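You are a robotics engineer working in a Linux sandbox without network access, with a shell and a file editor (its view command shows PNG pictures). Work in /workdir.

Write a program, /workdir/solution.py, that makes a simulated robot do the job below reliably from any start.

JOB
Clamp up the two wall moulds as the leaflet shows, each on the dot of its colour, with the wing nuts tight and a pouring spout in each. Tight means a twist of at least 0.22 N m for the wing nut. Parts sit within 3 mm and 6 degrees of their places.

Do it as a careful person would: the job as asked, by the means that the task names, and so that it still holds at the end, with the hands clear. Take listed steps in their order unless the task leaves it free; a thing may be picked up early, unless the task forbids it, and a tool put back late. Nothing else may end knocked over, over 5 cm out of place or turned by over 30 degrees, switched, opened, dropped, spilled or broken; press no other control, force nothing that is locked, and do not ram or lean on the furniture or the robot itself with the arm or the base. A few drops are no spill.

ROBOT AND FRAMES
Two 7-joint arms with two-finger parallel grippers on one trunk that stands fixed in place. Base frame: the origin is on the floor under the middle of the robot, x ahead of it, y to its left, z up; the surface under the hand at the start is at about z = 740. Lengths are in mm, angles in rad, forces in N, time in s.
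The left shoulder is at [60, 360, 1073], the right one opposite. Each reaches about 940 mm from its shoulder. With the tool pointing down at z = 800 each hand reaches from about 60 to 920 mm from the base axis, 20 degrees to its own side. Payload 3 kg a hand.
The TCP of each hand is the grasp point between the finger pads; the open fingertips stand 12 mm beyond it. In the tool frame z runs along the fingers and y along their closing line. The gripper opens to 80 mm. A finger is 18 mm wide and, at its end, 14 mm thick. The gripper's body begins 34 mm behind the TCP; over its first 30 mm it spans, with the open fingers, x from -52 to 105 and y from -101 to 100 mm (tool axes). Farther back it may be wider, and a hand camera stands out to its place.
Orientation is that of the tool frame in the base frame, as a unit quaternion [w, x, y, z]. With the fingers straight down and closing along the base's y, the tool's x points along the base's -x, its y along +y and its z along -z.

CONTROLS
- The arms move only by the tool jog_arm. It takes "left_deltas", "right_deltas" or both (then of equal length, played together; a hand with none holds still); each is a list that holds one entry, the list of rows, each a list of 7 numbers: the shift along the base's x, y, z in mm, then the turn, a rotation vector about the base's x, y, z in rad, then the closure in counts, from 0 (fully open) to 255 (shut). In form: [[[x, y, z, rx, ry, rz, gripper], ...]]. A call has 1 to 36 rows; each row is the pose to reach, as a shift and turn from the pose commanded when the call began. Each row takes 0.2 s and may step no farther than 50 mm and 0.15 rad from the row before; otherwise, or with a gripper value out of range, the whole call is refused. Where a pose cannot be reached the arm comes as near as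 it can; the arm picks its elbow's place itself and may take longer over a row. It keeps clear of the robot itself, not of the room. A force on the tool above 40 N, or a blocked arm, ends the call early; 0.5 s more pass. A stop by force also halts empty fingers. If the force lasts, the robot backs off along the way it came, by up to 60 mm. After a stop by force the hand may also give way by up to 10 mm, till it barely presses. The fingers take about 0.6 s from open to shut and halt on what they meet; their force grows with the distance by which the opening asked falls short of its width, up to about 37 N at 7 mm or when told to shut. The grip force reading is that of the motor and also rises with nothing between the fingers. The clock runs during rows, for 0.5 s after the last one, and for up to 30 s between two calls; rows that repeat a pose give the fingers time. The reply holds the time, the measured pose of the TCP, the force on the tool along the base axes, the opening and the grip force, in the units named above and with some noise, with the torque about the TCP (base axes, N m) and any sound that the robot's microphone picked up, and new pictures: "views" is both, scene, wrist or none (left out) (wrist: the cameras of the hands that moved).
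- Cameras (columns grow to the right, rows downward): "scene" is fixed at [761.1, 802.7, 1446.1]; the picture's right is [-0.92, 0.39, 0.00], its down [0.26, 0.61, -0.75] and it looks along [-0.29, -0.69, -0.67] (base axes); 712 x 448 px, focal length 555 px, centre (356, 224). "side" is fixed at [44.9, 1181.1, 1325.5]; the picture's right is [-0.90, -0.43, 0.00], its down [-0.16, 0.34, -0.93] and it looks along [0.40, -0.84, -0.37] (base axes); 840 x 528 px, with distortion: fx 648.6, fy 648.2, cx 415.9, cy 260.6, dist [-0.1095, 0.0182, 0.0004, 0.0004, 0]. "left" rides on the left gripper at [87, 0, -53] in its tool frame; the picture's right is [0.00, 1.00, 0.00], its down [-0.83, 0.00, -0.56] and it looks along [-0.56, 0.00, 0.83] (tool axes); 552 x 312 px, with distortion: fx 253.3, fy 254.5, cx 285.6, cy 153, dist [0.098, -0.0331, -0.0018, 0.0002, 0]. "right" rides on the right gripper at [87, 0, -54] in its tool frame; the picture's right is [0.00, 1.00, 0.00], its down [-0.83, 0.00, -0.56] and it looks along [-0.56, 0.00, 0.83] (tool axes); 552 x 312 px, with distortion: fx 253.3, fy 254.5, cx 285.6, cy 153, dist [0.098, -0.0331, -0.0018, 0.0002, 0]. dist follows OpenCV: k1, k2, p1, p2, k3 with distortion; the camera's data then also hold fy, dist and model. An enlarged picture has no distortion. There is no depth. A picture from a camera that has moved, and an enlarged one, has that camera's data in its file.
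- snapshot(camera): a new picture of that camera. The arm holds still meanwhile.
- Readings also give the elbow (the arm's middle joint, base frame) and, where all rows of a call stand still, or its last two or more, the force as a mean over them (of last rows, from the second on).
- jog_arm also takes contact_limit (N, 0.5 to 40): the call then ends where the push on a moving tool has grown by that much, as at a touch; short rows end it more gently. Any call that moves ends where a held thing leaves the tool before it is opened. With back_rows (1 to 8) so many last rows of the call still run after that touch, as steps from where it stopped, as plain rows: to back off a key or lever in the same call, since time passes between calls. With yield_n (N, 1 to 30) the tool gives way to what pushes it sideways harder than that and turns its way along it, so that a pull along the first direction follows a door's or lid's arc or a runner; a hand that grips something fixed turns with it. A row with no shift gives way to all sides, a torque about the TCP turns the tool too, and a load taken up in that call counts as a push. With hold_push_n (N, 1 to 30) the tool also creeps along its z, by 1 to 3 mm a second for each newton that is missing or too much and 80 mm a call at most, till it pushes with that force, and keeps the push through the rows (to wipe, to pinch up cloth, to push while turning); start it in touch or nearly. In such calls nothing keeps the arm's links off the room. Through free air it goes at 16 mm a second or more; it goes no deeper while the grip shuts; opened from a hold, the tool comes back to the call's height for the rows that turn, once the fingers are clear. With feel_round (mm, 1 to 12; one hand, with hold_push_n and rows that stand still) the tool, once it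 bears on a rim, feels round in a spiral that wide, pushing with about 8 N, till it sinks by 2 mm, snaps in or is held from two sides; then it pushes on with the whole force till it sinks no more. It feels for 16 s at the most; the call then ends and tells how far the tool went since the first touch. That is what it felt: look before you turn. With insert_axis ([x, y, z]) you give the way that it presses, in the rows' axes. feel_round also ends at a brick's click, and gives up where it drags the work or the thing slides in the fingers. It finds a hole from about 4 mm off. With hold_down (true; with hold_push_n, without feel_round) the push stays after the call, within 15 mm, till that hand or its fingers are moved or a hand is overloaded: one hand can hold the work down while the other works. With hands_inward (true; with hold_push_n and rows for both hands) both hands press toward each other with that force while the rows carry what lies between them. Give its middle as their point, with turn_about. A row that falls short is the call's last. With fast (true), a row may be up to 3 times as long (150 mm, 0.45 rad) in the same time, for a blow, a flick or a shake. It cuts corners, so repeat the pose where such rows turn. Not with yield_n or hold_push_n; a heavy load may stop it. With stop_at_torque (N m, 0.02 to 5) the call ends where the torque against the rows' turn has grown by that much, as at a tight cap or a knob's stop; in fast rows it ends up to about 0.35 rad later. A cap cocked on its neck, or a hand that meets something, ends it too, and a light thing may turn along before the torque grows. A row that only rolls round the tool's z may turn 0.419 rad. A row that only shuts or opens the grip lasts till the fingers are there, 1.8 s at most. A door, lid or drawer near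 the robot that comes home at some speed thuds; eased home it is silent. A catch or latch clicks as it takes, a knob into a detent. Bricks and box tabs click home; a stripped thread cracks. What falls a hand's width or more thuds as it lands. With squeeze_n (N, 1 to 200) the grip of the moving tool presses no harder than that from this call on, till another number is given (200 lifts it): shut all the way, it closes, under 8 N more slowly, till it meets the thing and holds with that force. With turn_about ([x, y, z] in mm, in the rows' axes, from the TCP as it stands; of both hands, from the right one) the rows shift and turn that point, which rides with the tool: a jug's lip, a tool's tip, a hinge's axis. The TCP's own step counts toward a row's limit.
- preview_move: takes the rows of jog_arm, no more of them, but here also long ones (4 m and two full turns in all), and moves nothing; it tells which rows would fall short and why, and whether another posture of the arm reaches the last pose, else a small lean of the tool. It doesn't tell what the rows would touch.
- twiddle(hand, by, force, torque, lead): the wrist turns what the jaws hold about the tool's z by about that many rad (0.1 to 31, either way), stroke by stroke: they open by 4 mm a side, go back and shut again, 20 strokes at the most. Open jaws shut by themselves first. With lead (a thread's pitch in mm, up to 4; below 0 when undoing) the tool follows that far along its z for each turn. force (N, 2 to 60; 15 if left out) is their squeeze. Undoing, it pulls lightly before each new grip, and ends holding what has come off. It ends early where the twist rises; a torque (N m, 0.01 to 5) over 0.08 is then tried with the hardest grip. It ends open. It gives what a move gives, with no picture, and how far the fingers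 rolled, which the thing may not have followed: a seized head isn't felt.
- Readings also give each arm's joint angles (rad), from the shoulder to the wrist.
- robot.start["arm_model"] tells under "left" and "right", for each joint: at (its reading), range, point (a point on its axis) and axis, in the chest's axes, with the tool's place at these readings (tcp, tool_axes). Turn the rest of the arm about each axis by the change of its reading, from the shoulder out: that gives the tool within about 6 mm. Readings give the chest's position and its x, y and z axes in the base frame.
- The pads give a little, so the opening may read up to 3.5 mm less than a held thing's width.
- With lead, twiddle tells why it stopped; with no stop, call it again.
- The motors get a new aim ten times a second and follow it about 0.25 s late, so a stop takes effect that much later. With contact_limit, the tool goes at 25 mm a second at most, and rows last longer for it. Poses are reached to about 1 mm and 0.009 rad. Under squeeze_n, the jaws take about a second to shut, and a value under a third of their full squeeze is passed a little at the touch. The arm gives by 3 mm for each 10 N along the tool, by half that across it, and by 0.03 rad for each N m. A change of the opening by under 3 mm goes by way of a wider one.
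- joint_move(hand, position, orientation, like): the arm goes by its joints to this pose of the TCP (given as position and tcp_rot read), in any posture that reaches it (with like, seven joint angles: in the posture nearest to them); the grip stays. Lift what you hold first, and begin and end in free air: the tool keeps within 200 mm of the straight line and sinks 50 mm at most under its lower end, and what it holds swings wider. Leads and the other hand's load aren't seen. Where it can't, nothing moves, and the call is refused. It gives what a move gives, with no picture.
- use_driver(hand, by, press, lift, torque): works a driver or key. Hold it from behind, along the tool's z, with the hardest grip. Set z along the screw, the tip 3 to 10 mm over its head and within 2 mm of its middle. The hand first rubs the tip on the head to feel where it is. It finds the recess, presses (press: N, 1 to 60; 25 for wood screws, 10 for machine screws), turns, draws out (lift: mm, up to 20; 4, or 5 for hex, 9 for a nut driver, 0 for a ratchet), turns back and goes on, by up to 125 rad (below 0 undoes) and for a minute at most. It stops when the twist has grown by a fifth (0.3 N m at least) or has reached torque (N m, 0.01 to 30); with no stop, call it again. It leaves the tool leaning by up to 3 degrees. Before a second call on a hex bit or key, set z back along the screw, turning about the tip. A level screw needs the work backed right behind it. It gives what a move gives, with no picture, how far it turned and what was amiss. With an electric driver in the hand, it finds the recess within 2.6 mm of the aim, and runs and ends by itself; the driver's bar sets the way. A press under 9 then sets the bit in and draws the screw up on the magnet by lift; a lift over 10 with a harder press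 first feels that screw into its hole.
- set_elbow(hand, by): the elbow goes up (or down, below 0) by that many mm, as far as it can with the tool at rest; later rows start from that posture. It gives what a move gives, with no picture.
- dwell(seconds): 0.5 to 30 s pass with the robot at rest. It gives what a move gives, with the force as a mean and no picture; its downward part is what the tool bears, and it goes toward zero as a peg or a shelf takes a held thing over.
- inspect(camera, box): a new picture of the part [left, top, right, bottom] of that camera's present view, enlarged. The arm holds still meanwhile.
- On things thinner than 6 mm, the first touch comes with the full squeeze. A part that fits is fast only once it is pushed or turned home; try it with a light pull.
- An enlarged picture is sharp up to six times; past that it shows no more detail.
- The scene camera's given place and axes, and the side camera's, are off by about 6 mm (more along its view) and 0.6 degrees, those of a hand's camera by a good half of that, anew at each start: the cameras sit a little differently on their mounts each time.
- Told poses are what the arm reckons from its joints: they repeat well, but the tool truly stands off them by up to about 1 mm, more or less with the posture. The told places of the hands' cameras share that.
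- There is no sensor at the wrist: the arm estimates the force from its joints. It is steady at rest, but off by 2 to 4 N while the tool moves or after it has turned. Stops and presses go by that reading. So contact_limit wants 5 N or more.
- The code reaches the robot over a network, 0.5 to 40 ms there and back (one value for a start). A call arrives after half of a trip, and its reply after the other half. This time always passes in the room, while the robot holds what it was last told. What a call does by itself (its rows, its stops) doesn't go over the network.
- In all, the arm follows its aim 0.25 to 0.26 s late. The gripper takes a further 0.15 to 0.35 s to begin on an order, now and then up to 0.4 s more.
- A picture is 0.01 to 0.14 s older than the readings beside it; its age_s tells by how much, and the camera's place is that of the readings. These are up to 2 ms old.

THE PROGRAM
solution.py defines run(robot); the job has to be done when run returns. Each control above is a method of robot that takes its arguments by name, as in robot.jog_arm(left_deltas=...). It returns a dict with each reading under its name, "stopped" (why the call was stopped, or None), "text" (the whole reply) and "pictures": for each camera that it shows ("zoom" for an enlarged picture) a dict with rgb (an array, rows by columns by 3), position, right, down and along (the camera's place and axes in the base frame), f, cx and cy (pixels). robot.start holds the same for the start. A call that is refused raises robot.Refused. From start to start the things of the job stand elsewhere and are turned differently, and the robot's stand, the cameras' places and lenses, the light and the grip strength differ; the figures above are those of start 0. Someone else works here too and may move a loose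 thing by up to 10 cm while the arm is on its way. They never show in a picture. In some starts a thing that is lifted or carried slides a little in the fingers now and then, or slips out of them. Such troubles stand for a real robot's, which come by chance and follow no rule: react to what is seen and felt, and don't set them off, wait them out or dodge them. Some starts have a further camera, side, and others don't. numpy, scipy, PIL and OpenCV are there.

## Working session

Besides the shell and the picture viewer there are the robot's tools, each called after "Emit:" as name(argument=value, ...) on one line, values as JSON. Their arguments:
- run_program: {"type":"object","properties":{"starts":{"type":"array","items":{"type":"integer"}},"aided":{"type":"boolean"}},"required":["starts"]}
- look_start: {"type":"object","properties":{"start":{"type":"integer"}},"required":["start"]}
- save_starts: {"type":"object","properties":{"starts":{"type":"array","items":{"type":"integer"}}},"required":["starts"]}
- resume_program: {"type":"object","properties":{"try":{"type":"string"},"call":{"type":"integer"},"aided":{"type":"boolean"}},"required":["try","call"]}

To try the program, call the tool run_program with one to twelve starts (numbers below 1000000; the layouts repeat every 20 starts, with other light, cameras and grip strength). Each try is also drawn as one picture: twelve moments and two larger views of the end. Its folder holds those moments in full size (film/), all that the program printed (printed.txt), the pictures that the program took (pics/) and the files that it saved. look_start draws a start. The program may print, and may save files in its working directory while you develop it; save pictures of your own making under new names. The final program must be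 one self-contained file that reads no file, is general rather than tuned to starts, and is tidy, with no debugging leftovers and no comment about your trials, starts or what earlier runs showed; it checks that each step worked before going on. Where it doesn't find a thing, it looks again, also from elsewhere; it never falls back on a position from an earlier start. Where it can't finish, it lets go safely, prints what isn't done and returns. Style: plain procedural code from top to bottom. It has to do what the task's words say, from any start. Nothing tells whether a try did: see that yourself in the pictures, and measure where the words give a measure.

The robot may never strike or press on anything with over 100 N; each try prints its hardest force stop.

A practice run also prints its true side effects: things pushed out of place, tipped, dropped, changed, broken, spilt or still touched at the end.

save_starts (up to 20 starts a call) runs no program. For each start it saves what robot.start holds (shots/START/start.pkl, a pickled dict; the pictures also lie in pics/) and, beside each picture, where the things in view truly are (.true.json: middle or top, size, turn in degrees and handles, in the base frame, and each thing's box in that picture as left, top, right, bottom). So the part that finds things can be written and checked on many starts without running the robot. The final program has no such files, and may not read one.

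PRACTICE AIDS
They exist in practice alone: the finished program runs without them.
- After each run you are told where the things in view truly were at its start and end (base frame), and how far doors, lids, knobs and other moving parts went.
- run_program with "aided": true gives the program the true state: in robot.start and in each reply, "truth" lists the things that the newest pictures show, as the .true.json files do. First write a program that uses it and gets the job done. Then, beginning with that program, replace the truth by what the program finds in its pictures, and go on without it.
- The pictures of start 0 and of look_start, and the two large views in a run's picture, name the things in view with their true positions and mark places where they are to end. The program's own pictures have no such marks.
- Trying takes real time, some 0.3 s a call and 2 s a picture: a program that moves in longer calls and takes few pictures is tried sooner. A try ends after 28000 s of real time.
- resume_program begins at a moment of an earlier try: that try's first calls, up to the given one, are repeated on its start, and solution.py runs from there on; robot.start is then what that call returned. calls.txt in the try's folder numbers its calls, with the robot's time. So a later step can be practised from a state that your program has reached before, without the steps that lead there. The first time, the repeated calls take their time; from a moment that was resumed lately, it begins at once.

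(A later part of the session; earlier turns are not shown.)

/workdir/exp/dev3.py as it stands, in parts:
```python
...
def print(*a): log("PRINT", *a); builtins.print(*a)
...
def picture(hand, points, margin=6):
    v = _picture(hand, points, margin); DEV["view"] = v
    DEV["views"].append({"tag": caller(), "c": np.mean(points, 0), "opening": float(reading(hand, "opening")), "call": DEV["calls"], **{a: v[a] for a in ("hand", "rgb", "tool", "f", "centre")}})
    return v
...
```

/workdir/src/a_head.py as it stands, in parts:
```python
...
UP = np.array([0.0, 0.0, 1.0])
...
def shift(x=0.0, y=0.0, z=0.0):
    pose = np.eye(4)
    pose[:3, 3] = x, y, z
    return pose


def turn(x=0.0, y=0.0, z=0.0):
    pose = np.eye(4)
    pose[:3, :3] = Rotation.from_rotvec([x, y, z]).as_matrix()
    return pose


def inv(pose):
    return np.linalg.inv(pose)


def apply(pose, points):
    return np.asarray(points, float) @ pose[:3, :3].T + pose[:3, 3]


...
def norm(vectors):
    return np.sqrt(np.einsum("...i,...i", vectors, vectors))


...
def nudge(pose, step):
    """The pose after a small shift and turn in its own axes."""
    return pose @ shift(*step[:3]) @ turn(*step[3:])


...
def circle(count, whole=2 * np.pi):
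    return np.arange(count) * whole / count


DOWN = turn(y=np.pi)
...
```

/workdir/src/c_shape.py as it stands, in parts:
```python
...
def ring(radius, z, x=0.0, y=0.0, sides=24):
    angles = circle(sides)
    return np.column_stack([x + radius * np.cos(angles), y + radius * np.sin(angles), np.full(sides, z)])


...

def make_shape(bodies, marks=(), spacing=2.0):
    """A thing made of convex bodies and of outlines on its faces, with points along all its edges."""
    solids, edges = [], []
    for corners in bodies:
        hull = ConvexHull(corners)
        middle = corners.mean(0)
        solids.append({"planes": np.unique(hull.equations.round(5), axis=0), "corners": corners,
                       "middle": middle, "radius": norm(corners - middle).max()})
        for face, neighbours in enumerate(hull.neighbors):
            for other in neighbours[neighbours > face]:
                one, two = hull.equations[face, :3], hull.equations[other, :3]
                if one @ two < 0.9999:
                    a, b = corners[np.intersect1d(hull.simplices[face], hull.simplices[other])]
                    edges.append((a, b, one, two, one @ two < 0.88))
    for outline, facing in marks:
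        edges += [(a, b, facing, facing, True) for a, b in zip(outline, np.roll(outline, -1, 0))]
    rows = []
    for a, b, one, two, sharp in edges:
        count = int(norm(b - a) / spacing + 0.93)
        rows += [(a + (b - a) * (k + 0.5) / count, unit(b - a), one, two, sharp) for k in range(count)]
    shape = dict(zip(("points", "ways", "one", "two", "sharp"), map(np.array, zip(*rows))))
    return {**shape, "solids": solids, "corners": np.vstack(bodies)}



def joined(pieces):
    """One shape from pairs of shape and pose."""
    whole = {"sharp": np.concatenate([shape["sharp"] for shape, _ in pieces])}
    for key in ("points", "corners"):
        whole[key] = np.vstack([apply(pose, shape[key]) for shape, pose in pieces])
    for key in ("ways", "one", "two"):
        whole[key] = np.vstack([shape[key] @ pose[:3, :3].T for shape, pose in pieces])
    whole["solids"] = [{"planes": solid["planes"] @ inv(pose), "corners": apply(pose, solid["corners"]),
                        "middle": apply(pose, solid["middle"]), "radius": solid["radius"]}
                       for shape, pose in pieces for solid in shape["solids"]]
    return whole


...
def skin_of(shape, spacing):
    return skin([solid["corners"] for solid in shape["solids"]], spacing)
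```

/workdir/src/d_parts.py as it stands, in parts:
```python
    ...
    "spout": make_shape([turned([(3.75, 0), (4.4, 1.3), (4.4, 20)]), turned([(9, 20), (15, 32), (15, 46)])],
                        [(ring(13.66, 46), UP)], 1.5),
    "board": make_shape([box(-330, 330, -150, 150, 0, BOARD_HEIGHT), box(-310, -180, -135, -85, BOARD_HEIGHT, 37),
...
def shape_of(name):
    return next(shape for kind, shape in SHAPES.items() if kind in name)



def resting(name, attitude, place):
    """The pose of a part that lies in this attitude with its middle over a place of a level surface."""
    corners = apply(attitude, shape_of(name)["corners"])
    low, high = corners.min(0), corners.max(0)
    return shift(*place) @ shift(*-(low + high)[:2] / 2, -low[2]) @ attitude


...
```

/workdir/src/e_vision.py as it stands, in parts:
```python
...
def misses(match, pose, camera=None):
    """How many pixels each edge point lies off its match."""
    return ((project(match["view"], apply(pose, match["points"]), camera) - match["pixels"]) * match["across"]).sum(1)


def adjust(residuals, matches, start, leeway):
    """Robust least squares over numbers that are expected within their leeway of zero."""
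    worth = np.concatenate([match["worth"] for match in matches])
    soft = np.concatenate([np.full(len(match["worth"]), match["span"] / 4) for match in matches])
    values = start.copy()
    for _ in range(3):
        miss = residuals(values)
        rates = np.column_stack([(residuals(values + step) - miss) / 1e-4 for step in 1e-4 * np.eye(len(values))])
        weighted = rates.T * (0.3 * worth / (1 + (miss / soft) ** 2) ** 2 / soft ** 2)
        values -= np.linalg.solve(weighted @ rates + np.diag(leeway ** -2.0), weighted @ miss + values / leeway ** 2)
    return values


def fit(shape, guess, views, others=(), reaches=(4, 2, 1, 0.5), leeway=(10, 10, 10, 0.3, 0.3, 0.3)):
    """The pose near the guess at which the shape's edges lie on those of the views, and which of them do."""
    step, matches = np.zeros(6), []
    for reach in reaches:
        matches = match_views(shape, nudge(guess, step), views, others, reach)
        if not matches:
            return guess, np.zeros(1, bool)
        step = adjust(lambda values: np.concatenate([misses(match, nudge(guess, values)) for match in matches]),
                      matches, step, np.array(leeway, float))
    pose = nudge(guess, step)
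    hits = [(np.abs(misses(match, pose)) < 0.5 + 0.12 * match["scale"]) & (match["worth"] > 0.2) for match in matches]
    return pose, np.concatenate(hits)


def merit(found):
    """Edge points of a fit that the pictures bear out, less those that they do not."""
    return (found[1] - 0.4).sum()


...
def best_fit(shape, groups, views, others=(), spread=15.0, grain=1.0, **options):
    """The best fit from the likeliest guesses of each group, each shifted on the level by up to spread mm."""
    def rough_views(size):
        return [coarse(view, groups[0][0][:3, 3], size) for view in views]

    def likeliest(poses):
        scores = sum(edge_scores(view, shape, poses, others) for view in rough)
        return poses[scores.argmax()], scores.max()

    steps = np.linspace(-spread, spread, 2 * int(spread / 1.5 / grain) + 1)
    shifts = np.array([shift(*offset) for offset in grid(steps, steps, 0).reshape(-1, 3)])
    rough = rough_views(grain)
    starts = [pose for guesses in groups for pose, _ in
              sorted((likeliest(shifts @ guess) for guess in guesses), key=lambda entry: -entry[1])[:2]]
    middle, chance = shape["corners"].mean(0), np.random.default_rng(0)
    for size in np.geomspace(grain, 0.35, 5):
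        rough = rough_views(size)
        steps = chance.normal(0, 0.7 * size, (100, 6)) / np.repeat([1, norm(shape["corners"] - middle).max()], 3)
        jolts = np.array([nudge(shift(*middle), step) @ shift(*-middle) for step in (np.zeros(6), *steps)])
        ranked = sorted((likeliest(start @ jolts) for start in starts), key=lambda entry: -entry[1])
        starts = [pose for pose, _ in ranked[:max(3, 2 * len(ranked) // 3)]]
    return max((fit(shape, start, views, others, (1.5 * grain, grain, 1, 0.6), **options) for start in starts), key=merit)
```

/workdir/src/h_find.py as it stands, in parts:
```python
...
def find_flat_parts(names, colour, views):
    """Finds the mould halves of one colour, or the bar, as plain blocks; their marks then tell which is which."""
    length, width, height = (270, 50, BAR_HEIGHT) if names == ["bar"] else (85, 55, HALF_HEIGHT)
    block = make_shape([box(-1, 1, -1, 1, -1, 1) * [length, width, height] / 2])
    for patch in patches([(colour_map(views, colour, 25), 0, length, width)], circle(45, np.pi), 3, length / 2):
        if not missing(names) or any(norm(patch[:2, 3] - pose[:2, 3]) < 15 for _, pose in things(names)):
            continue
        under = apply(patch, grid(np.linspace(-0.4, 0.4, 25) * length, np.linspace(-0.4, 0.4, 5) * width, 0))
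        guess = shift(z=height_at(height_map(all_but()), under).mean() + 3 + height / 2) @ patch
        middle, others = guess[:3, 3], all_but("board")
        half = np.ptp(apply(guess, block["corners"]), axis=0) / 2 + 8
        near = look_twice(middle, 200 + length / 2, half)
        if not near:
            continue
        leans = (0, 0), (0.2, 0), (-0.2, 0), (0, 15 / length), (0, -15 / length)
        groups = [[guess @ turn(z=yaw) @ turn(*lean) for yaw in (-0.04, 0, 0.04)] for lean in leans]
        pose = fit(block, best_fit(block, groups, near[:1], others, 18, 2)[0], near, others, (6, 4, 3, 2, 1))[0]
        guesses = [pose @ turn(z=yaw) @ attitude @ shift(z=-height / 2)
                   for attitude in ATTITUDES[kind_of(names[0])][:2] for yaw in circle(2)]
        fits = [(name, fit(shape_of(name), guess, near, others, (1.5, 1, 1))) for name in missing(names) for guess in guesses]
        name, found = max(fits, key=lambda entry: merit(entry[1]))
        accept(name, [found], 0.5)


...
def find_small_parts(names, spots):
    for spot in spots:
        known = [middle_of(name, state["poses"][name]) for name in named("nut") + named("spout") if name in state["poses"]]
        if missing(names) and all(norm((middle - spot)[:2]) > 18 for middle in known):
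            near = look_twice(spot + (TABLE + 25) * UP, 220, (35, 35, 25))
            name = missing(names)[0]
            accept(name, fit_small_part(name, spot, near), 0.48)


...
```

Emit:
run_program(starts=[0,1,2,3,4,5,6,7,8,9,10,11], aided=true)

```text
start 0: the program ran to its end; ended at 165 s after 95 calls; force stops 0; side effects: none; picture: runs/015_start0/film.png
truly, at the start (base frame, mm): clamp plate middle [695.0, 45.0, 787.0], turned -90.0 degrees; keyed mould half middle [632.0, 401.0, 758.0], turned -84.0 degrees; holed mould half middle [686.0, 282.0, 760.0], turned -111.0 degrees; pouring spout middle [455.0, 90.0, 763.0], turned -10.0 degrees; keyed mould half middle [770.0, -271.0, 762.0], turned -60.0 degrees; holed mould half middle [644.0, -303.0, 757.0], turned 95.0 degrees; pouring spout middle [468.0, 389.0, 763.0], turned -84.0 degrees; clamp bar middle [494.0, -89.0, 756.0], turned -4.0 degrees; wing nut middle [705.0, -167.0, 761.0], turned 145.0 degrees; wing nut middle [791.0, -112.0, 761.0], turned 125.0 degrees; wing nut middle [619.0, -191.0, 761.0], turned 82.0 degrees; moulding work board middle [655.0, 45.0, 758.0], turned -90.0 degrees
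truly, at the end (base frame, mm): clamp plate middle [695.0, 45.0, 787.0], turned -90.0 degrees; keyed mould half middle [632.0, 401.0, 758.0], turned -84.0 degrees; holed mould half middle [686.0, 282.0, 760.0], turned -111.0 degrees; pouring spout middle [455.0, 90.0, 763.0], turned -10.0 degrees; keyed mould half middle [770.0, -271.0, 762.0], turned -60.0 degrees; holed mould half middle [644.0, -303.0, 757.0], turned 95.0 degrees; pouring spout middle [468.0, 389.0, 763.0], turned -84.0 degrees; clamp bar middle [494.0, -89.0, 756.0], turned -4.0 degrees; wing nut middle [705.0, -167.0, 761.0], turned 145.0 degrees; wing nut middle [791.0, -112.0, 761.0], turned 125.0 degrees; wing nut middle [619.0, -191.0, 761.0], turned 82.0 degrees; moulding leaflet middle [932.0, 27.0, 873.0], turned -88.0 degrees; moulding work board middle [655.0, 45.0, 758.0], turned -90.0 degrees; yellow plug middle [390.0, 658.0, 746.0], turned -91.0 degrees; red plug middle [342.0, 675.0, 746.0], turned -91.0 degrees; blue plug middle [390.0, 692.0, 746.0], turned -91.0 degrees
[] 232

start 1: the program ran to its end; ended at 166 s after 95 calls; force stops 0; side effects: none; picture: runs/015_start1/film.png
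truly, at the start (base frame, mm): clamp plate middle [744.0, 98.0, 787.0], turned -89.0 degrees; keyed mould half middle [574.0, 410.0, 758.0], turned -142.0 degrees; holed mould half middle [487.0, 154.0, 756.0], turned 87.0 degrees; pouring spout middle [649.0, 42.0, 774.0], turned 144.0 degrees; keyed mould half middle [744.0, -255.0, 762.0], turned -81.0 degrees; holed mould half middle [483.0, -131.0, 756.0], turned 92.0 degrees; pouring spout middle [449.0, 242.0, 763.0], turned 175.0 degrees; clamp bar middle [589.0, 50.0, 769.0], turned -91.0 degrees; wing nut middle [516.0, 17.0, 761.0], turned -164.0 degrees; wing nut middle [763.0, -153.0, 761.0], turned -74.0 degrees; wing nut middle [510.0, -265.0, 761.0], turned 120.0 degrees; moulding work board middle [654.0, 49.0, 758.0], turned -91.0 degrees; moulding leaflet middle [925.0, 83.0, 873.0], turned -90.0 degrees
truly, at the end (base frame, mm): clamp plate middle [744.0, 98.0, 787.0], turned -89.0 degrees; keyed mould half middle [574.0, 410.0, 758.0], turned -142.0 degrees; holed mould half middle [487.0, 154.0, 756.0], turned 87.0 degrees; pouring spout middle [649.0, 42.0, 774.0], turned 144.0 degrees; keyed mould half middle [744.0, -255.0, 762.0], turned -81.0 degrees; holed mould half middle [483.0, -131.0, 756.0], turned 92.0 degrees; pouring spout middle [449.0, 242.0, 763.0], turned 175.0 degrees; clamp bar middle [589.0, 50.0, 769.0], turned -91.0 degrees; wing nut middle [516.0, 17.0, 761.0], turned -164.0 degrees; wing nut middle [763.0, -153.0, 761.0], turned -74.0 degrees; wing nut middle [510.0, -265.0, 761.0], turned 120.0 degrees; moulding work board middle [654.0, 49.0, 758.0], turned -91.0 degrees; moulding leaflet middle [925.0, 83.0, 873.0], turned -90.0 degrees; yellow plug middle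 [391.0, 658.0, 746.0], turned -91.0 degrees; red plug middle [343.0, 675.0, 746.0], turned -91.0 degrees; blue plug middle [391.0, 692.0, 746.0], turned -91.0 degrees
[] 234

start 2: the program ran to its end; ended at 163 s after 94 calls; force stops 0; side effects: none; picture: runs/015_start2/film.png
truly, at the start (base frame, mm): clamp plate middle [717.0, 71.0, 787.0], turned 77.0 degrees; keyed mould half middle [817.0, 360.0, 759.0], turned -91.0 degrees; holed mould half middle [473.0, 340.0, 755.0], turned 74.0 degrees; pouring spout middle [477.0, 208.0, 763.0], turned -116.0 degrees; keyed mould half middle [631.0, -269.0, 751.0], turned 5.0 degrees; holed mould half middle [461.0, -142.0, 755.0], turned -127.0 degrees; pouring spout middle [747.0, 409.0, 774.0], turned -179.0 degrees; clamp bar middle [590.0, 95.0, 769.0], turned -90.0 degrees; wing nut middle [525.0, 101.0, 761.0], turned -61.0 degrees; wing nut middle [454.0, 131.0, 750.0], turned -67.0 degrees; wing nut middle [485.0, 20.0, 750.0], turned 166.0 degrees; moulding work board middle [655.0, 95.0, 758.0], turned -90.0 degrees
truly, at the end (base frame, mm): clamp plate middle [717.0, 71.0, 787.0], turned 77.0 degrees; keyed mould half middle [817.0, 360.0, 759.0], turned -91.0 degrees; holed mould half middle [473.0, 340.0, 755.0], turned 74.0 degrees; pouring spout middle [477.0, 208.0, 763.0], turned -116.0 degrees; keyed mould half middle [631.0, -269.0, 751.0], turned 5.0 degrees; holed mould half middle [461.0, -142.0, 755.0], turned -127.0 degrees; pouring spout middle [747.0, 409.0, 774.0], turned -179.0 degrees; clamp bar middle [590.0, 95.0, 769.0], turned -90.0 degrees; wing nut middle [525.0, 101.0, 761.0], turned -61.0 degrees; wing nut middle [454.0, 131.0, 750.0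], turned -67.0 degrees; wing nut middle [485.0, 20.0, 750.0], turned 166.0 degrees; moulding work board middle [655.0, 95.0, 758.0], turned -90.0 degrees
[] 264

start 3: the program ran to its end; ended at 169 s after 95 calls; force stops 0; side effects: none; picture: runs/015_start3/film.png
truly, at the start (base frame, mm): clamp plate middle [795.0, 95.0, 787.0], turned -90.0 degrees; keyed mould half middle [673.0, 458.0, 757.0], turned 12.0 degrees; holed mould half middle [827.0, 402.0, 760.0], turned 137.0 degrees; pouring spout middle [728.0, 338.0, 774.0], turned 18.0 degrees; keyed mould half middle [883.0, -176.0, 762.0], turned 153.0 degrees; holed mould half middle [597.0, 49.0, 758.0], turned -120.0 degrees; pouring spout middle [647.0, 250.0, 763.0], turned 173.0 degrees; clamp bar middle [690.0, 95.0, 769.0], turned -90.0 degrees; wing nut middle [709.0, -106.0, 761.0], turned 98.0 degrees; wing nut middle [735.0, -197.0, 761.0], turned 142.0 degrees; wing nut middle [752.0, -270.0, 750.0], turned 0.0 degrees; moulding work board middle [755.0, 95.0, 758.0], turned -90.0 degrees
truly, at the end (base frame, mm): clamp plate middle [795.0, 95.0, 787.0], turned -90.0 degrees; keyed mould half middle [673.0, 458.0, 757.0], turned 12.0 degrees; holed mould half middle [827.0, 402.0, 760.0], turned 137.0 degrees; pouring spout middle [728.0, 338.0, 774.0], turned 18.0 degrees; keyed mould half middle [883.0, -176.0, 762.0], turned 153.0 degrees; holed mould half middle [597.0, 49.0, 758.0], turned -120.0 degrees; pouring spout middle [647.0, 250.0, 763.0], turned 173.0 degrees; clamp bar middle [690.0, 95.0, 769.0], turned -90.0 degrees; wing nut middle [709.0, -106.0, 761.0], turned 98.0 degrees; wing nut middle [735.0, -197.0, 761.0], turned 142.0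 degrees; wing nut middle [752.0, -270.0, 750.0], turned 0.0 degrees; moulding work board middle [755.0, 95.0, 758.0], turned -90.0 degrees; yellow plug middle [491.0, 708.0, 746.0], turned -91.0 degrees; red plug middle [443.0, 725.0, 746.0], turned -91.0 degrees; blue plug middle [491.0, 742.0, 746.0], turned -91.0 degrees; white plug middle [443.0, 759.0, 746.0], turned -91.0 degrees
[] 235

start 4: the program ran to its end; ended at 171 s after 95 calls; force stops 0; side effects: none; picture: runs/015_start4/film.png
truly, at the start (base frame, mm): clamp plate middle [695.0, -55.0, 787.0], turned -90.0 degrees; keyed mould half middle [461.0, 78.0, 757.0], turned 65.0 degrees; holed mould half middle [670.0, 298.0, 757.0], turned 59.0 degrees; pouring spout middle [578.0, 304.0, 763.0], turned 134.0 degrees; keyed mould half middle [694.0, -274.0, 762.0], turned 15.0 degrees; holed mould half middle [588.0, -417.0, 755.0], turned 90.0 degrees; pouring spout middle [788.0, 97.0, 774.0], turned 36.0 degrees; clamp bar middle [590.0, -55.0, 769.0], turned -90.0 degrees; wing nut middle [694.0, -412.0, 750.0], turned 63.0 degrees; wing nut middle [488.0, -306.0, 748.0], turned 81.0 degrees; wing nut middle [521.0, -82.0, 761.0], turned 140.0 degrees; moulding work board middle [655.0, -55.0, 758.0], turned -90.0 degrees
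truly, at the end (base frame, mm): clamp plate middle [695.0, -55.0, 787.0], turned -90.0 degrees; keyed mould half middle [461.0, 78.0, 757.0], turned 65.0 degrees; holed mould half middle [670.0, 298.0, 757.0], turned 59.0 degrees; pouring spout middle [578.0, 304.0, 763.0], turned 134.0 degrees; keyed mould half middle [694.0, -274.0, 762.0], turned 15.0 degrees; holed mould half middle [588.0, -417.0, 755.0], turned 90.0 degrees; pouring spout middle [788.0, 97.0, 774.0], turned 36.0 degrees; clamp bar middle [590.0, -55.0, 769.0], turned -90.0 degrees; wing nut middle [694.0, -412.0, 750.0], turned 63.0 degrees; wing nut middle [488.0, -306.0, 748.0], turned 81.0 degrees; wing nut middle [521.0, -82.0, 761.0], turned 140.0 degrees; yellow plug middle [391.0, 558.0, 746.0], turned -91.0 degrees; red plug middle [343.0, 575.0, 746.0], turned -91.0 degrees; blue plug middle [391.0, 592.0, 746.0], turned -91.0 degrees; white plug middle [343.0, 609.0, 746.0], turned -91.0 degrees; black plug middle [391.0, 626.0, 746.0], turned -91.0 degrees
[] 271

start 5: the program ran to its end; ended at 165 s after 95 calls; force stops 0; side effects: none; picture: runs/015_start5/film.png
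truly, at the start (base frame, mm): clamp plate middle [695.0, 45.0, 787.0], turned -90.0 degrees; keyed mould half middle [786.0, 350.0, 762.0], turned 144.0 degrees; holed mould half middle [642.0, 386.0, 758.0], turned 143.0 degrees; pouring spout middle [713.0, 263.0, 774.0], turned 110.0 degrees; keyed mould half middle [628.0, -323.0, 758.0], turned 78.0 degrees; holed mould half middle [723.0, -208.0, 760.0], turned 143.0 degrees; pouring spout middle [611.0, 35.0, 774.0], turned -28.0 degrees; clamp bar middle [429.0, 174.0, 746.0], turned 91.0 degrees; wing nut middle [543.0, 185.0, 761.0], turned -170.0 degrees; wing nut middle [486.0, -60.0, 750.0], turned 132.0 degrees; wing nut middle [775.0, -72.0, 761.0], turned 61.0 degrees; moulding work board middle [655.0, 45.0, 758.0], turned -90.0 degrees
truly, at the end (base frame, mm): clamp plate middle [695.0, 45.0, 787.0], turned -90.0 degrees; keyed mould half middle [786.0, 350.0, 762.0], turned 144.0 degrees; holed mould half middle [642.0, 386.0, 758.0], turned 143.0 degrees; pouring spout middle [713.0, 263.0, 774.0], turned 110.0 degrees; keyed mould half middle [628.0, -323.0, 758.0], turned 78.0 degrees; holed mould half middle [723.0, -208.0, 760.0], turned 143.0 degrees; pouring spout middle [611.0, 35.0, 774.0], turned -28.0 degrees; clamp bar middle [429.0, 174.0, 746.0], turned 91.0 degrees; wing nut middle [543.0, 185.0, 761.0], turned -170.0 degrees; wing nut middle [486.0, -60.0, 750.0], turned 132.0 degrees; wing nut middle [775.0, -72.0, 761.0], turned 61.0 degrees; moulding work board middle [655.0, 45.0, 758.0], turned -90.0 degrees; red lead middle [621.0, 674.0, 742.0]; white lead middle [621.0, 708.0, 742.0]; yellow lead middle [669.0, 657.0, 742.0]
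[] 243

start 6: the program ran to its end; ended at 176 s after 99 calls; force stops 0; side effects: none; picture: runs/015_start6/film.png
truly, at the start (base frame, mm): clamp plate middle [745.0, -5.0, 787.0], turned -90.0 degrees; keyed mould half middle [508.0, 158.0, 751.0], turned 55.0 degrees; holed mould half middle [696.0, 344.0, 756.0], turned 8.0 degrees; pouring spout middle [611.0, 143.0, 774.0], turned -34.0 degrees; keyed mould half middle [722.0, -237.0, 762.0], turned -156.0 degrees; holed mould half middle [529.0, -97.0, 756.0], turned 125.0 degrees; pouring spout middle [807.0, 208.0, 774.0], turned -97.0 degrees; clamp bar middle [538.0, 34.0, 756.0], turned 4.0 degrees; wing nut middle [573.0, -360.0, 747.0], turned -3.0 degrees; wing nut middle [540.0, -265.0, 750.0], turned -89.0 degrees; wing nut middle [838.0, -250.0, 761.0], turned 142.0 degrees; moulding work board middle [705.0, -5.0, 758.0], turned -90.0 degrees; moulding leaflet middle [968.0, 44.0, 873.0], turned -90.0 degrees
truly, at the end (base frame, mm): clamp plate middle [745.0, -5.0, 787.0], turned -90.0 degrees; keyed mould half middle [508.0, 158.0, 751.0], turned 55.0 degrees; holed mould half middle [696.0, 344.0, 756.0], turned 8.0 degrees; pouring spout middle [611.0, 143.0, 774.0], turned -34.0 degrees; keyed mould half middle [722.0, -237.0, 762.0], turned -156.0 degrees; holed mould half middle [529.0, -97.0, 756.0], turned 125.0 degrees; pouring spout middle [807.0, 208.0, 774.0], turned -97.0 degrees; clamp bar middle [538.0, 34.0, 756.0], turned 4.0 degrees; wing nut middle [573.0, -360.0, 747.0], turned -3.0 degrees; wing nut middle [540.0, -265.0, 750.0], turned -89.0 degrees; wing nut middle [838.0, -250.0, 761.0], turned 142.0 degrees; yellow plug middle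 [440.0, 608.0, 746.0], turned -91.0 degrees; red plug middle [392.0, 625.0, 746.0], turned -91.0 degrees; blue plug middle [440.0, 642.0, 746.0], turned -91.0 degrees; white plug middle [392.0, 659.0, 746.0], turned -91.0 degrees; black plug middle [440.0, 676.0, 746.0], turned -91.0 degrees
[] 248

start 7: the program ran to its end; ended at 167 s after 95 calls; force stops 0; side effects: none; picture: runs/015_start7/film.png
truly, at the start (base frame, mm): clamp plate middle [803.0, 57.0, 787.0], turned 94.0 degrees; keyed mould half middle [880.0, 303.0, 762.0], turned -80.0 degrees; holed mould half middle [734.0, 324.0, 760.0], turned -119.0 degrees; pouring spout middle [654.0, 398.0, 752.0], turned 48.0 degrees; keyed mould half middle [623.0, -35.0, 762.0], turned 79.0 degrees; holed mould half middle [740.0, -195.0, 760.0], turned -90.0 degrees; pouring spout middle [565.0, 98.0, 763.0], turned 129.0 degrees; clamp bar middle [595.0, 187.0, 756.0], turned -171.0 degrees; wing nut middle [703.0, -25.0, 761.0], turned 154.0 degrees; wing nut middle [608.0, -199.0, 761.0], turned 110.0 degrees; wing nut middle [702.0, -335.0, 750.0], turned -51.0 degrees; moulding work board middle [755.0, 45.0, 758.0], turned -90.0 degrees
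truly, at the end (base frame, mm): clamp plate middle [803.0, 57.0, 787.0], turned 94.0 degrees; keyed mould half middle [880.0, 303.0, 762.0], turned -80.0 degrees; holed mould half middle [734.0, 324.0, 760.0], turned -119.0 degrees; pouring spout middle [654.0, 398.0, 752.0], turned 48.0 degrees; keyed mould half middle [623.0, -35.0, 762.0], turned 79.0 degrees; holed mould half middle [740.0, -195.0, 760.0], turned -90.0 degrees; pouring spout middle [565.0, 98.0, 763.0], turned 129.0 degrees; clamp bar middle [595.0, 187.0, 756.0], turned -171.0 degrees; wing nut middle [703.0, -25.0, 761.0], turned 154.0 degrees; wing nut middle [608.0, -199.0, 761.0], turned 110.0 degrees; wing nut middle [702.0, -335.0, 750.0], turned -51.0 degrees; moulding work board middle [755.0, 45.0, 758.0], turned -90.0 degrees
[] 247

start 8: the program ran to its end; ended at 179 s after 99 calls; force stops 0; side effects: none; picture: runs/015_start8/film.png
truly, at the start (base frame, mm): clamp plate middle [695.0, -5.0, 787.0], turned -90.0 degrees; keyed mould half middle [700.0, 334.0, 760.0], turned -6.0 degrees; holed mould half middle [478.0, 213.0, 755.0], turned 90.0 degrees; pouring spout middle [786.0, 140.0, 774.0], turned 144.0 degrees; keyed mould half middle [652.0, -276.0, 762.0], turned -169.0 degrees; holed mould half middle [520.0, -389.0, 749.0], turned -121.0 degrees; pouring spout middle [653.0, 251.0, 774.0], turned -1.0 degrees; clamp bar middle [590.0, -5.0, 769.0], turned -90.0 degrees; wing nut middle [773.0, -64.0, 761.0], turned -127.0 degrees; wing nut middle [478.0, 7.0, 747.0], turned 91.0 degrees; wing nut middle [747.0, -349.0, 750.0], turned -48.0 degrees; moulding work board middle [655.0, -5.0, 758.0], turned -90.0 degrees
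truly, at the end (base frame, mm): clamp plate middle [695.0, -5.0, 787.0], turned -90.0 degrees; keyed mould half middle [700.0, 334.0, 760.0], turned -6.0 degrees; holed mould half middle [478.0, 213.0, 755.0], turned 90.0 degrees; pouring spout middle [786.0, 140.0, 774.0], turned 144.0 degrees; keyed mould half middle [652.0, -276.0, 762.0], turned -169.0 degrees; holed mould half middle [520.0, -389.0, 749.0], turned -121.0 degrees; pouring spout middle [653.0, 251.0, 774.0], turned -1.0 degrees; clamp bar middle [590.0, -5.0, 769.0], turned -90.0 degrees; wing nut middle [773.0, -64.0, 761.0], turned -127.0 degrees; wing nut middle [478.0, 7.0, 747.0], turned 91.0 degrees; wing nut middle [747.0, -349.0, 750.0], turned -48.0 degrees; moulding work board middle [655.0, -5.0, 758.0], turned -90.0 degrees; red lead middle [621.0, 624.0, 742.0]; white lead middle [621.0, 658.0, 742.0]; yellow lead middle [669.0, 607.0, 742.0]; blue lead middle [669.0, 641.0, 742.0]
[] 251

start 9: the program ran to its end; ended at 166 s after 95 calls; force stops 0; side effects: none; picture: runs/015_start9/film.png
truly, at the start (base frame, mm): clamp plate middle [745.0, 95.0, 787.0], turned -90.0 degrees; keyed mould half middle [708.0, 318.0, 762.0], turned -40.0 degrees; holed mould half middle [678.0, 439.0, 757.0], turned -165.0 degrees; pouring spout middle [537.0, 432.0, 763.0], turned -40.0 degrees; keyed mould half middle [849.0, -182.0, 762.0], turned 101.0 degrees; holed mould half middle [567.0, -267.0, 749.0], turned -14.0 degrees; pouring spout middle [825.0, 207.0, 774.0], turned -135.0 degrees; clamp bar middle [495.0, 131.0, 753.0], turned -131.0 degrees; wing nut middle [832.0, -40.0, 761.0], turned 6.0 degrees; wing nut middle [622.0, -75.0, 761.0],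 turned 62.0 degrees; wing nut middle [670.0, -269.0, 750.0], turned -71.0 degrees; moulding work board middle [705.0, 95.0, 758.0], turned -90.0 degrees
truly, at the end (base frame, mm): clamp plate middle [745.0, 95.0, 787.0], turned -90.0 degrees; keyed mould half middle [708.0, 318.0, 762.0], turned -40.0 degrees; holed mould half middle [678.0, 439.0, 757.0], turned -165.0 degrees; pouring spout middle [537.0, 432.0, 763.0], turned -40.0 degrees; keyed mould half middle [849.0, -182.0, 762.0], turned 101.0 degrees; holed mould half middle [567.0, -267.0, 749.0], turned -14.0 degrees; pouring spout middle [825.0, 207.0, 774.0], turned -135.0 degrees; clamp bar middle [495.0, 131.0, 753.0], turned -131.0 degrees; wing nut middle [832.0, -40.0, 761.0], turned 6.0 degrees; wing nut middle [622.0, -75.0, 761.0], turned 62.0 degrees; wing nut middle [670.0, -269.0, 750.0], turned -71.0 degrees; moulding leaflet middle [975.0, 95.0, 873.0], turned -90.0 degrees; moulding work board middle [705.0, 95.0, 758.0], turned -90.0 degrees
[] 229

start 10: the program ran to its end; ended at 162 s after 94 calls; force stops 0; side effects: none; picture: runs/015_start10/film.png
truly, at the start (base frame, mm): clamp plate middle [465.0, 75.0, 782.0], turned 76.0 degrees; keyed mould half middle [744.0, 128.0, 762.0], turned 136.0 degrees; holed mould half middle [719.0, 237.0, 760.0], turned 28.0 degrees; pouring spout middle [607.0, 389.0, 763.0], turned 42.0 degrees; keyed mould half middle [757.0, -229.0, 762.0], turned -40.0 degrees; holed mould half middle [534.0, -216.0, 760.0], turned -139.0 degrees; pouring spout middle [665.0, 61.0, 774.0], turned 179.0 degrees; clamp bar middle [590.0, 45.0, 769.0], turned -90.0 degrees; wing nut middle [674.0, -18.0, 761.0],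 turned 22.0 degrees; wing nut middle [773.0, -8.0, 761.0], turned -63.0 degrees; wing nut middle [727.0, 15.0, 761.0], turned -72.0 degrees; moulding work board middle [655.0, 45.0, 758.0], turned -90.0 degrees
truly, at the end (base frame, mm): clamp plate middle [465.0, 75.0, 782.0], turned 76.0 degrees; keyed mould half middle [744.0, 128.0, 762.0], turned 136.0 degrees; holed mould half middle [719.0, 237.0, 760.0], turned 28.0 degrees; pouring spout middle [607.0, 389.0, 763.0], turned 42.0 degrees; keyed mould half middle [757.0, -229.0, 762.0], turned -40.0 degrees; holed mould half middle [534.0, -216.0, 760.0], turned -139.0 degrees; pouring spout middle [665.0, 61.0, 774.0], turned 179.0 degrees; clamp bar middle [590.0, 45.0, 769.0], turned -90.0 degrees; wing nut middle [674.0, -18.0, 761.0], turned 22.0 degrees; wing nut middle [773.0, -8.0, 761.0], turned -63.0 degrees; wing nut middle [727.0, 15.0, 761.0], turned -72.0 degrees; moulding leaflet middle [928.0, 85.0, 873.0], turned -92.0 degrees; moulding work board middle [655.0, 45.0, 758.0], turned -90.0 degrees
[] 229

start 11: the program ran to its end; ended at 171 s after 95 calls; force stops 0; side effects: none; picture: runs/015_start11/film.png
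truly, at the start (base frame, mm): clamp plate middle [695.0, -5.0, 787.0], turned -90.0 degrees; keyed mould half middle [665.0, 226.0, 762.0], turned -79.0 degrees; holed mould half middle [630.0, 352.0, 756.0], turned 139.0 degrees; pouring spout middle [536.0, 352.0, 763.0], turned 12.0 degrees; keyed mould half middle [596.0, -250.0, 762.0], turned 24.0 degrees; holed mould half middle [469.0, -292.0, 755.0], turned 127.0 degrees; pouring spout middle [476.0, 307.0, 763.0], turned 117.0 degrees; clamp bar middle [590.0, -5.0, 769.0], turned -90.0 degrees; wing nut middle [674.0, -244.0, 761.0], turned -103.0 degrees; wing nut middle [529.0, -35.0, 761.0], turned -122.0 degrees; wing nut middle [596.0, -376.0, 750.0], turned 100.0 degrees; moulding work board middle [655.0, -5.0, 758.0], turned -90.0 degrees; moulding leaflet middle [936.0, -4.0, 873.0], turned -91.0 degrees
truly, at the end (base frame, mm): clamp plate middle [695.0, -5.0, 787.0], turned -90.0 degrees; keyed mould half middle [665.0, 226.0, 762.0], turned -79.0 degrees; holed mould half middle [630.0, 352.0, 756.0], turned 139.0 degrees; pouring spout middle [536.0, 352.0, 763.0], turned 12.0 degrees; keyed mould half middle [596.0, -250.0, 762.0], turned 24.0 degrees; holed mould half middle [469.0, -292.0, 755.0], turned 127.0 degrees; pouring spout middle [476.0, 307.0, 763.0], turned 117.0 degrees; clamp bar middle [590.0, -5.0, 769.0], turned -90.0 degrees; wing nut middle [674.0, -244.0, 761.0], turned -103.0 degrees; wing nut middle [529.0, -35.0, 761.0], turned -122.0 degrees; wing nut middle [596.0, -376.0, 750.0], turned 100.0 degrees; yellow plug middle [390.0, 608.0, 746.0], turned -91.0 degrees; red plug middle [342.0, 625.0, 746.0], turned -91.0 degrees; blue plug middle [390.0, 642.0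, 746.0], turned -91.0 degrees; white plug middle [342.0, 659.0, 746.0], turned -91.0 degrees; black plug middle [390.0, 676.0, 746.0], turned -91.0 degrees
[] 243
```

```bash
cd /workdir && cat > tools/odd.py <<'EOF'
import sys,re,glob
for f in sorted(glob.glob(f'runs/{sys.argv[1]}_start*/dev.txt')):
    for l in open(f):
        m=re.search(r'q ([\d.]+)/\d+ ERR \[(.*)\] (\S+) (\S+)',l)
        if 'furniture' in l or 'find_plate' in l: continue
        if m:
            e=[abs(float(x)) for x in m[2].split()]
            if 'REJECT' in l or max(e)>1.9 or (abs(float(m[3]))>2 and 'spout' not in l) or abs(float(m[4]))>2.5 or float(m[1])<0.55: print(f.split('/')[1][4:],l.strip().replace('find_small_parts ','').replace('find_flat_parts ','')[:160])
EOF
python tools/odd.py 015
```

```text
start1 [65 116.6 166] accept blue keyed half [ 743.8 -254.5  750. ] yaw -81.1 tilt 0.8 q 0.53/778 ERR [-0.1  0.5 -0.5] -0.1 0.8
start1 [69 122.5 171] accept blue holed half [ 485.  -131.3  745.1] yaw -88.0 tilt 13.9 q 0.95/424 ERR [-0.2 -0.2 -2.2] 0.0 -0.1
start11 [60 104.9 140] accept pink keyed half [664.5 227.1 751. ] yaw -78.5 tilt 0.6 q 0.52/778 ERR [-0.4  1.   0.5] 0.5 0.6
start11 [73 125.9 170] accept bar [589.9  -4.1 762.1] yaw 90.4 tilt 0.7 q 0.51/864 ERR [-0.2  0.9 -0.9] 0.4 0.7
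start11 [91 160.5 225] accept nut 2 [528.2 -34.7 750.2] yaw 57.1 tilt 1.7 q 0.53/457 ERR [-0.6  0.6 -0.8] -0.9 1.7
start11 [95 170.8 243] accept nut 3 [ 595.6 -375.8  739.1] yaw 100.3 tilt 2.3 q 0.51/529 ERR [-0.1  0.4 -0.9] 0.3 2.3
start4 [95 171.0 271] accept nut 3 [ 498.2 -308.8  748.6] yaw -99.6 tilt 93.0 q 0.56/501 ERR [ 0.4 -0.9  0. ] -0.6 3.0
start5 [50 81.1 129] accept calibrate plate [694.7  44.8 750.8] yaw -89.9 tilt 0.0 q 0.54/8453 ERR [-0.3 -0.2 -0.2] 0.1 0.0
start5 [65 113.5 168] accept blue holed half [ 723.7 -208.   748.9] yaw 143.1 tilt 0.5 q 0.69/439 ERR [ 0.6 -0.  -2.1] 0.1 0.5
start6 [95 166.3 237] REJECT nut 3 [ 554.8 -275.2  751.8] yaw -90.0 tilt 113.7 q 0.31/239 ERR [  5.6 -10.2  -2.2] -1.0 113.7
start8 [95 169.2 238] REJECT nut 3 [486.5   7.5 752.2] yaw -89.4 tilt 123.0 q 0.46/520 ERR [ 0.1  0.4 -0.2] -0.4 -2.0
```

```bash
cd /workdir && python - <<'EOF'
p='src/e_vision.py'; s=open(p).read()
old=s[s.index("    pose = nudge(guess, step)\n"):s.index("def merit")]
new='''    pose = nudge(guess, step)
    return pose, np.concatenate([hits_of(match, pose) for match in matches])


'''
s=s.replace(old,new).replace("matches, step, np.array(leeway, float))",'matches, step, leeway * shape["freedom"])')
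s=s.replace('''def adjust(''','''def hits_of(match, pose):
    """Which edge points lie on their matches, but for a small shift of the whole picture."""
    miss, clear = misses(match, pose), match["worth"] > 0.2
    miss -= match["across"] @ np.linalg.lstsq(match["across"] * clear[:, None], miss * clear, rcond=None)[0]
    return (np.abs(miss) < 0.5 + 0.12 * match["scale"]) & clear


def adjust(''')
s=s.replace("chance.normal(0, 0.7 * size, (100, 6)) / np.repeat([1, norm(shape[\"corners\"] - middle).max()], 3)","chance.normal(0, 0.7 * size, (100, 6)) * shape[\"freedom\"] / np.repeat([1, radius], 3)")
s=s.replace('''    for size in np.geomspace(''','''    radius = norm(shape["corners"] - middle).max()
    for size in np.geomspace(''')
open(p,'w').write(s)
p='src/c_shape.py'; s=open(p).read()
s=s.replace("def make_shape(bodies, marks=(), spacing=2.0):","def make_shape(bodies, marks=(), spacing=2.0, spin=1.0):")
s=s.replace('''"corners": np.vstack(bodies)}


''','''"corners": np.vstack(bodies), "freedom": np.array([1, 1, 1, 1, 1, spin])}

''').replace('''whole = {"sharp": np.concatenate([shape["sharp"] for shape, _ in pieces])}''','''whole = {"sharp": np.concatenate([shape["sharp"] for shape, _ in pieces]), "freedom": np.ones(6)}''')
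open(p,'w').write(s)
p='src/d_parts.py'; s=open(p).read()
s=s.replace("[(ring(13.66, 46), UP)], 1.5)","[(ring(13.66, 46), UP)], 1.5, spin=1e-3)").replace("\n\n\n\ndef resting","\n\n\ndef resting")
open(p,'w').write(s)
p='src/h_find.py'; s=open(p).read()
s=s.replace("[found], 0.5)","[found], 0.45)").replace("near), 0.48)","near), 0.46)")
open(p,'w').write(s)
EOF
cat > src/i_plan.py <<'EOF'


# ---------------------------------------------------------------- choosing grasps

def grasp_list(name, points, yaws, width, shallows):
    """Tool poses in a part's axes that pinch it at the points from any pitch, with the widths and costs of these grasps."""
    grasps = []
    for (point, cost), yaw, pitch, (shallow, extra) in itertools.product(points, yaws, circle(48), shallows):
        tool = shift(*point) @ turn(z=yaw) @ turn(y=pitch) @ DOWN @ shift(*-np.array(shallow))
        own = apply(inv(tool), skin_of(shape_of(name), 15))
        if own[:, 2].min() > -28:
            grasps.append((tool, width, cost + extra))
    return grasps
EOF
sed -n 1,40p exp/e2.py; cat exp/e5.py
```

```text
def run(robot):
    dev_init(robot); rad = np.radians
    plate = shift(695, 45, 751) @ turn(z=-np.pi / 2)
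    park = {h: shift(400, 450 * SIDE[h], 1000) @ DOWN for h in HANDS}
    move("left", park["left"])
    for hand in HANDS[::-1]:
        s = SIDE[hand]; P = np.array([695, 45 + 58 * s, 775]); views = []
        for yaw, pitch, roll in ((0,0.1,0),(1.2,0.1,-.3),(-1.5,0,.3),(-3,0.35,0)):
            T = shift(*P) @ turn(z=yaw * s) @ turn(y=pitch) @ turn(x=roll * s) @ DOWN @ shift(*-(MOUNT[:3, 3] + 230 * np.array([-0.42, 0, 0.907])))
            if in_reach(hand, T): move(hand, T); views.append(picture(hand, P + box(-35, 35, -35, 35, -10, 30)))
        print(hand, len(views), show(fit_mount(hand, SHAPES["plate"], plate, views)), (state["mount"][hand] - MOUNT)[:3, 3], np.degrees(rotvec(inv(MOUNT) @ state["mount"][hand])))
        move(hand, park[hand])
    print({h: state["mount"][h].round(5).tolist() for h in HANDS})
    done = []
    GM = shift(z=15) @ DOWN
    for hand, name, guess, G, spot, hover, w in (
        ("left", "pink keyed half", shift(632.9, 399.2, 746.5) @ turn(z=rad(-84)) @ turn(y=rad(-9)), GM, shift(-58, 0, 14), 12, 55),
        ("right", "blue keyed half", shift(770, -271, 751) @ turn(z=rad(-60)), turn(z=np.pi) @ GM, shift(58, 0, 14), 12, 55),
        ("right", "blue holed half", shift(644, -303, 757) @ turn(z=rad(95)) @ turn(y=rad(-10)) @ shift(z=-9), GM, shift(58, 0, 32) @ turn(z=np.pi), 10, 55),
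        ("left", "pink holed half", shift(686, 282, 751) @ turn(z=rad(-111)), GM, shift(-58, 0, 32), 10, 55),
        ("right", "bar", shift(494.1, -89, 750.2) @ turn(z=rad(-4.35)) @ turn(y=rad(-4.3)), shift(z=12) @ DOWN, shift(0, 0, 50) @ turn(z=np.pi), 27, 50)):
        o = HANDS[hand == "left"]
        if norm(tool_pose(o)[:3, 3] - park[o][:3, 3]) > 20: move(o, park[o])
        g = xpick(hand, name, guess, G)
        xplace(hand, name, g, plate, spot, hover, done)
        rep("open", hand, grip(hand, w + 12)); move(hand, shift(z=100) @ tool_pose(hand))
        done.append((name, spot))
        P, q, v = see(hand, name, plate @ spot); print("placed", show(inv(plate) @ P), q)
    hand = "right"
    g = xpick(hand, "nut", shift(619, -191, 751) @ turn(z=rad(82)), shift(z=13) @ DOWN)
    xplace(hand, "nut", g, plate, shift(116, 0, 68) @ turn(z=-np.pi / 2), 10, done)

def nut_truth(r): return [(t["centre"], t["yaw"], t["tilt"]) for t in r.get("truth", []) if t["name"] == "clamp plate" or t["name"] == "wing nut" and t["centre"][2] > 800]
def run(robot):
    dev_init(robot); state["mount"] = {h: np.array(m) for h, m in MOUNT0.items()}
    hand = "right"; state["gap"][hand] = 0; t0 = time.time()
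    print(reading(hand, "joint angles"))
    for k in range(16):
        n = 1 if 1 < k < 9 else 8
        for i in range(n):
            T = state["aim"][hand]
            r = send(hand, [T @ turn(z=np.pi * j / 8) @ shift(z=0.5 * j / 8) for j in range(1, 8 // n + 1)])
            rep(f"s{k}.{i}", hand, r)
        print("   ", nut_truth(call("inspect", camera=hand, box=[190, 200, 380, 310])), round(time.time() - t0))
        if r["stopped"]: break
        E = state["aim"][hand]
        r = send(hand, [E] + [E @ turn(z=-np.pi * j / 8) for j in range(1, 9)] + [E @ turn(z=-np.pi)] * 2, [48] * 10 + [0])
        rep(f"b{k}", hand, r)
```

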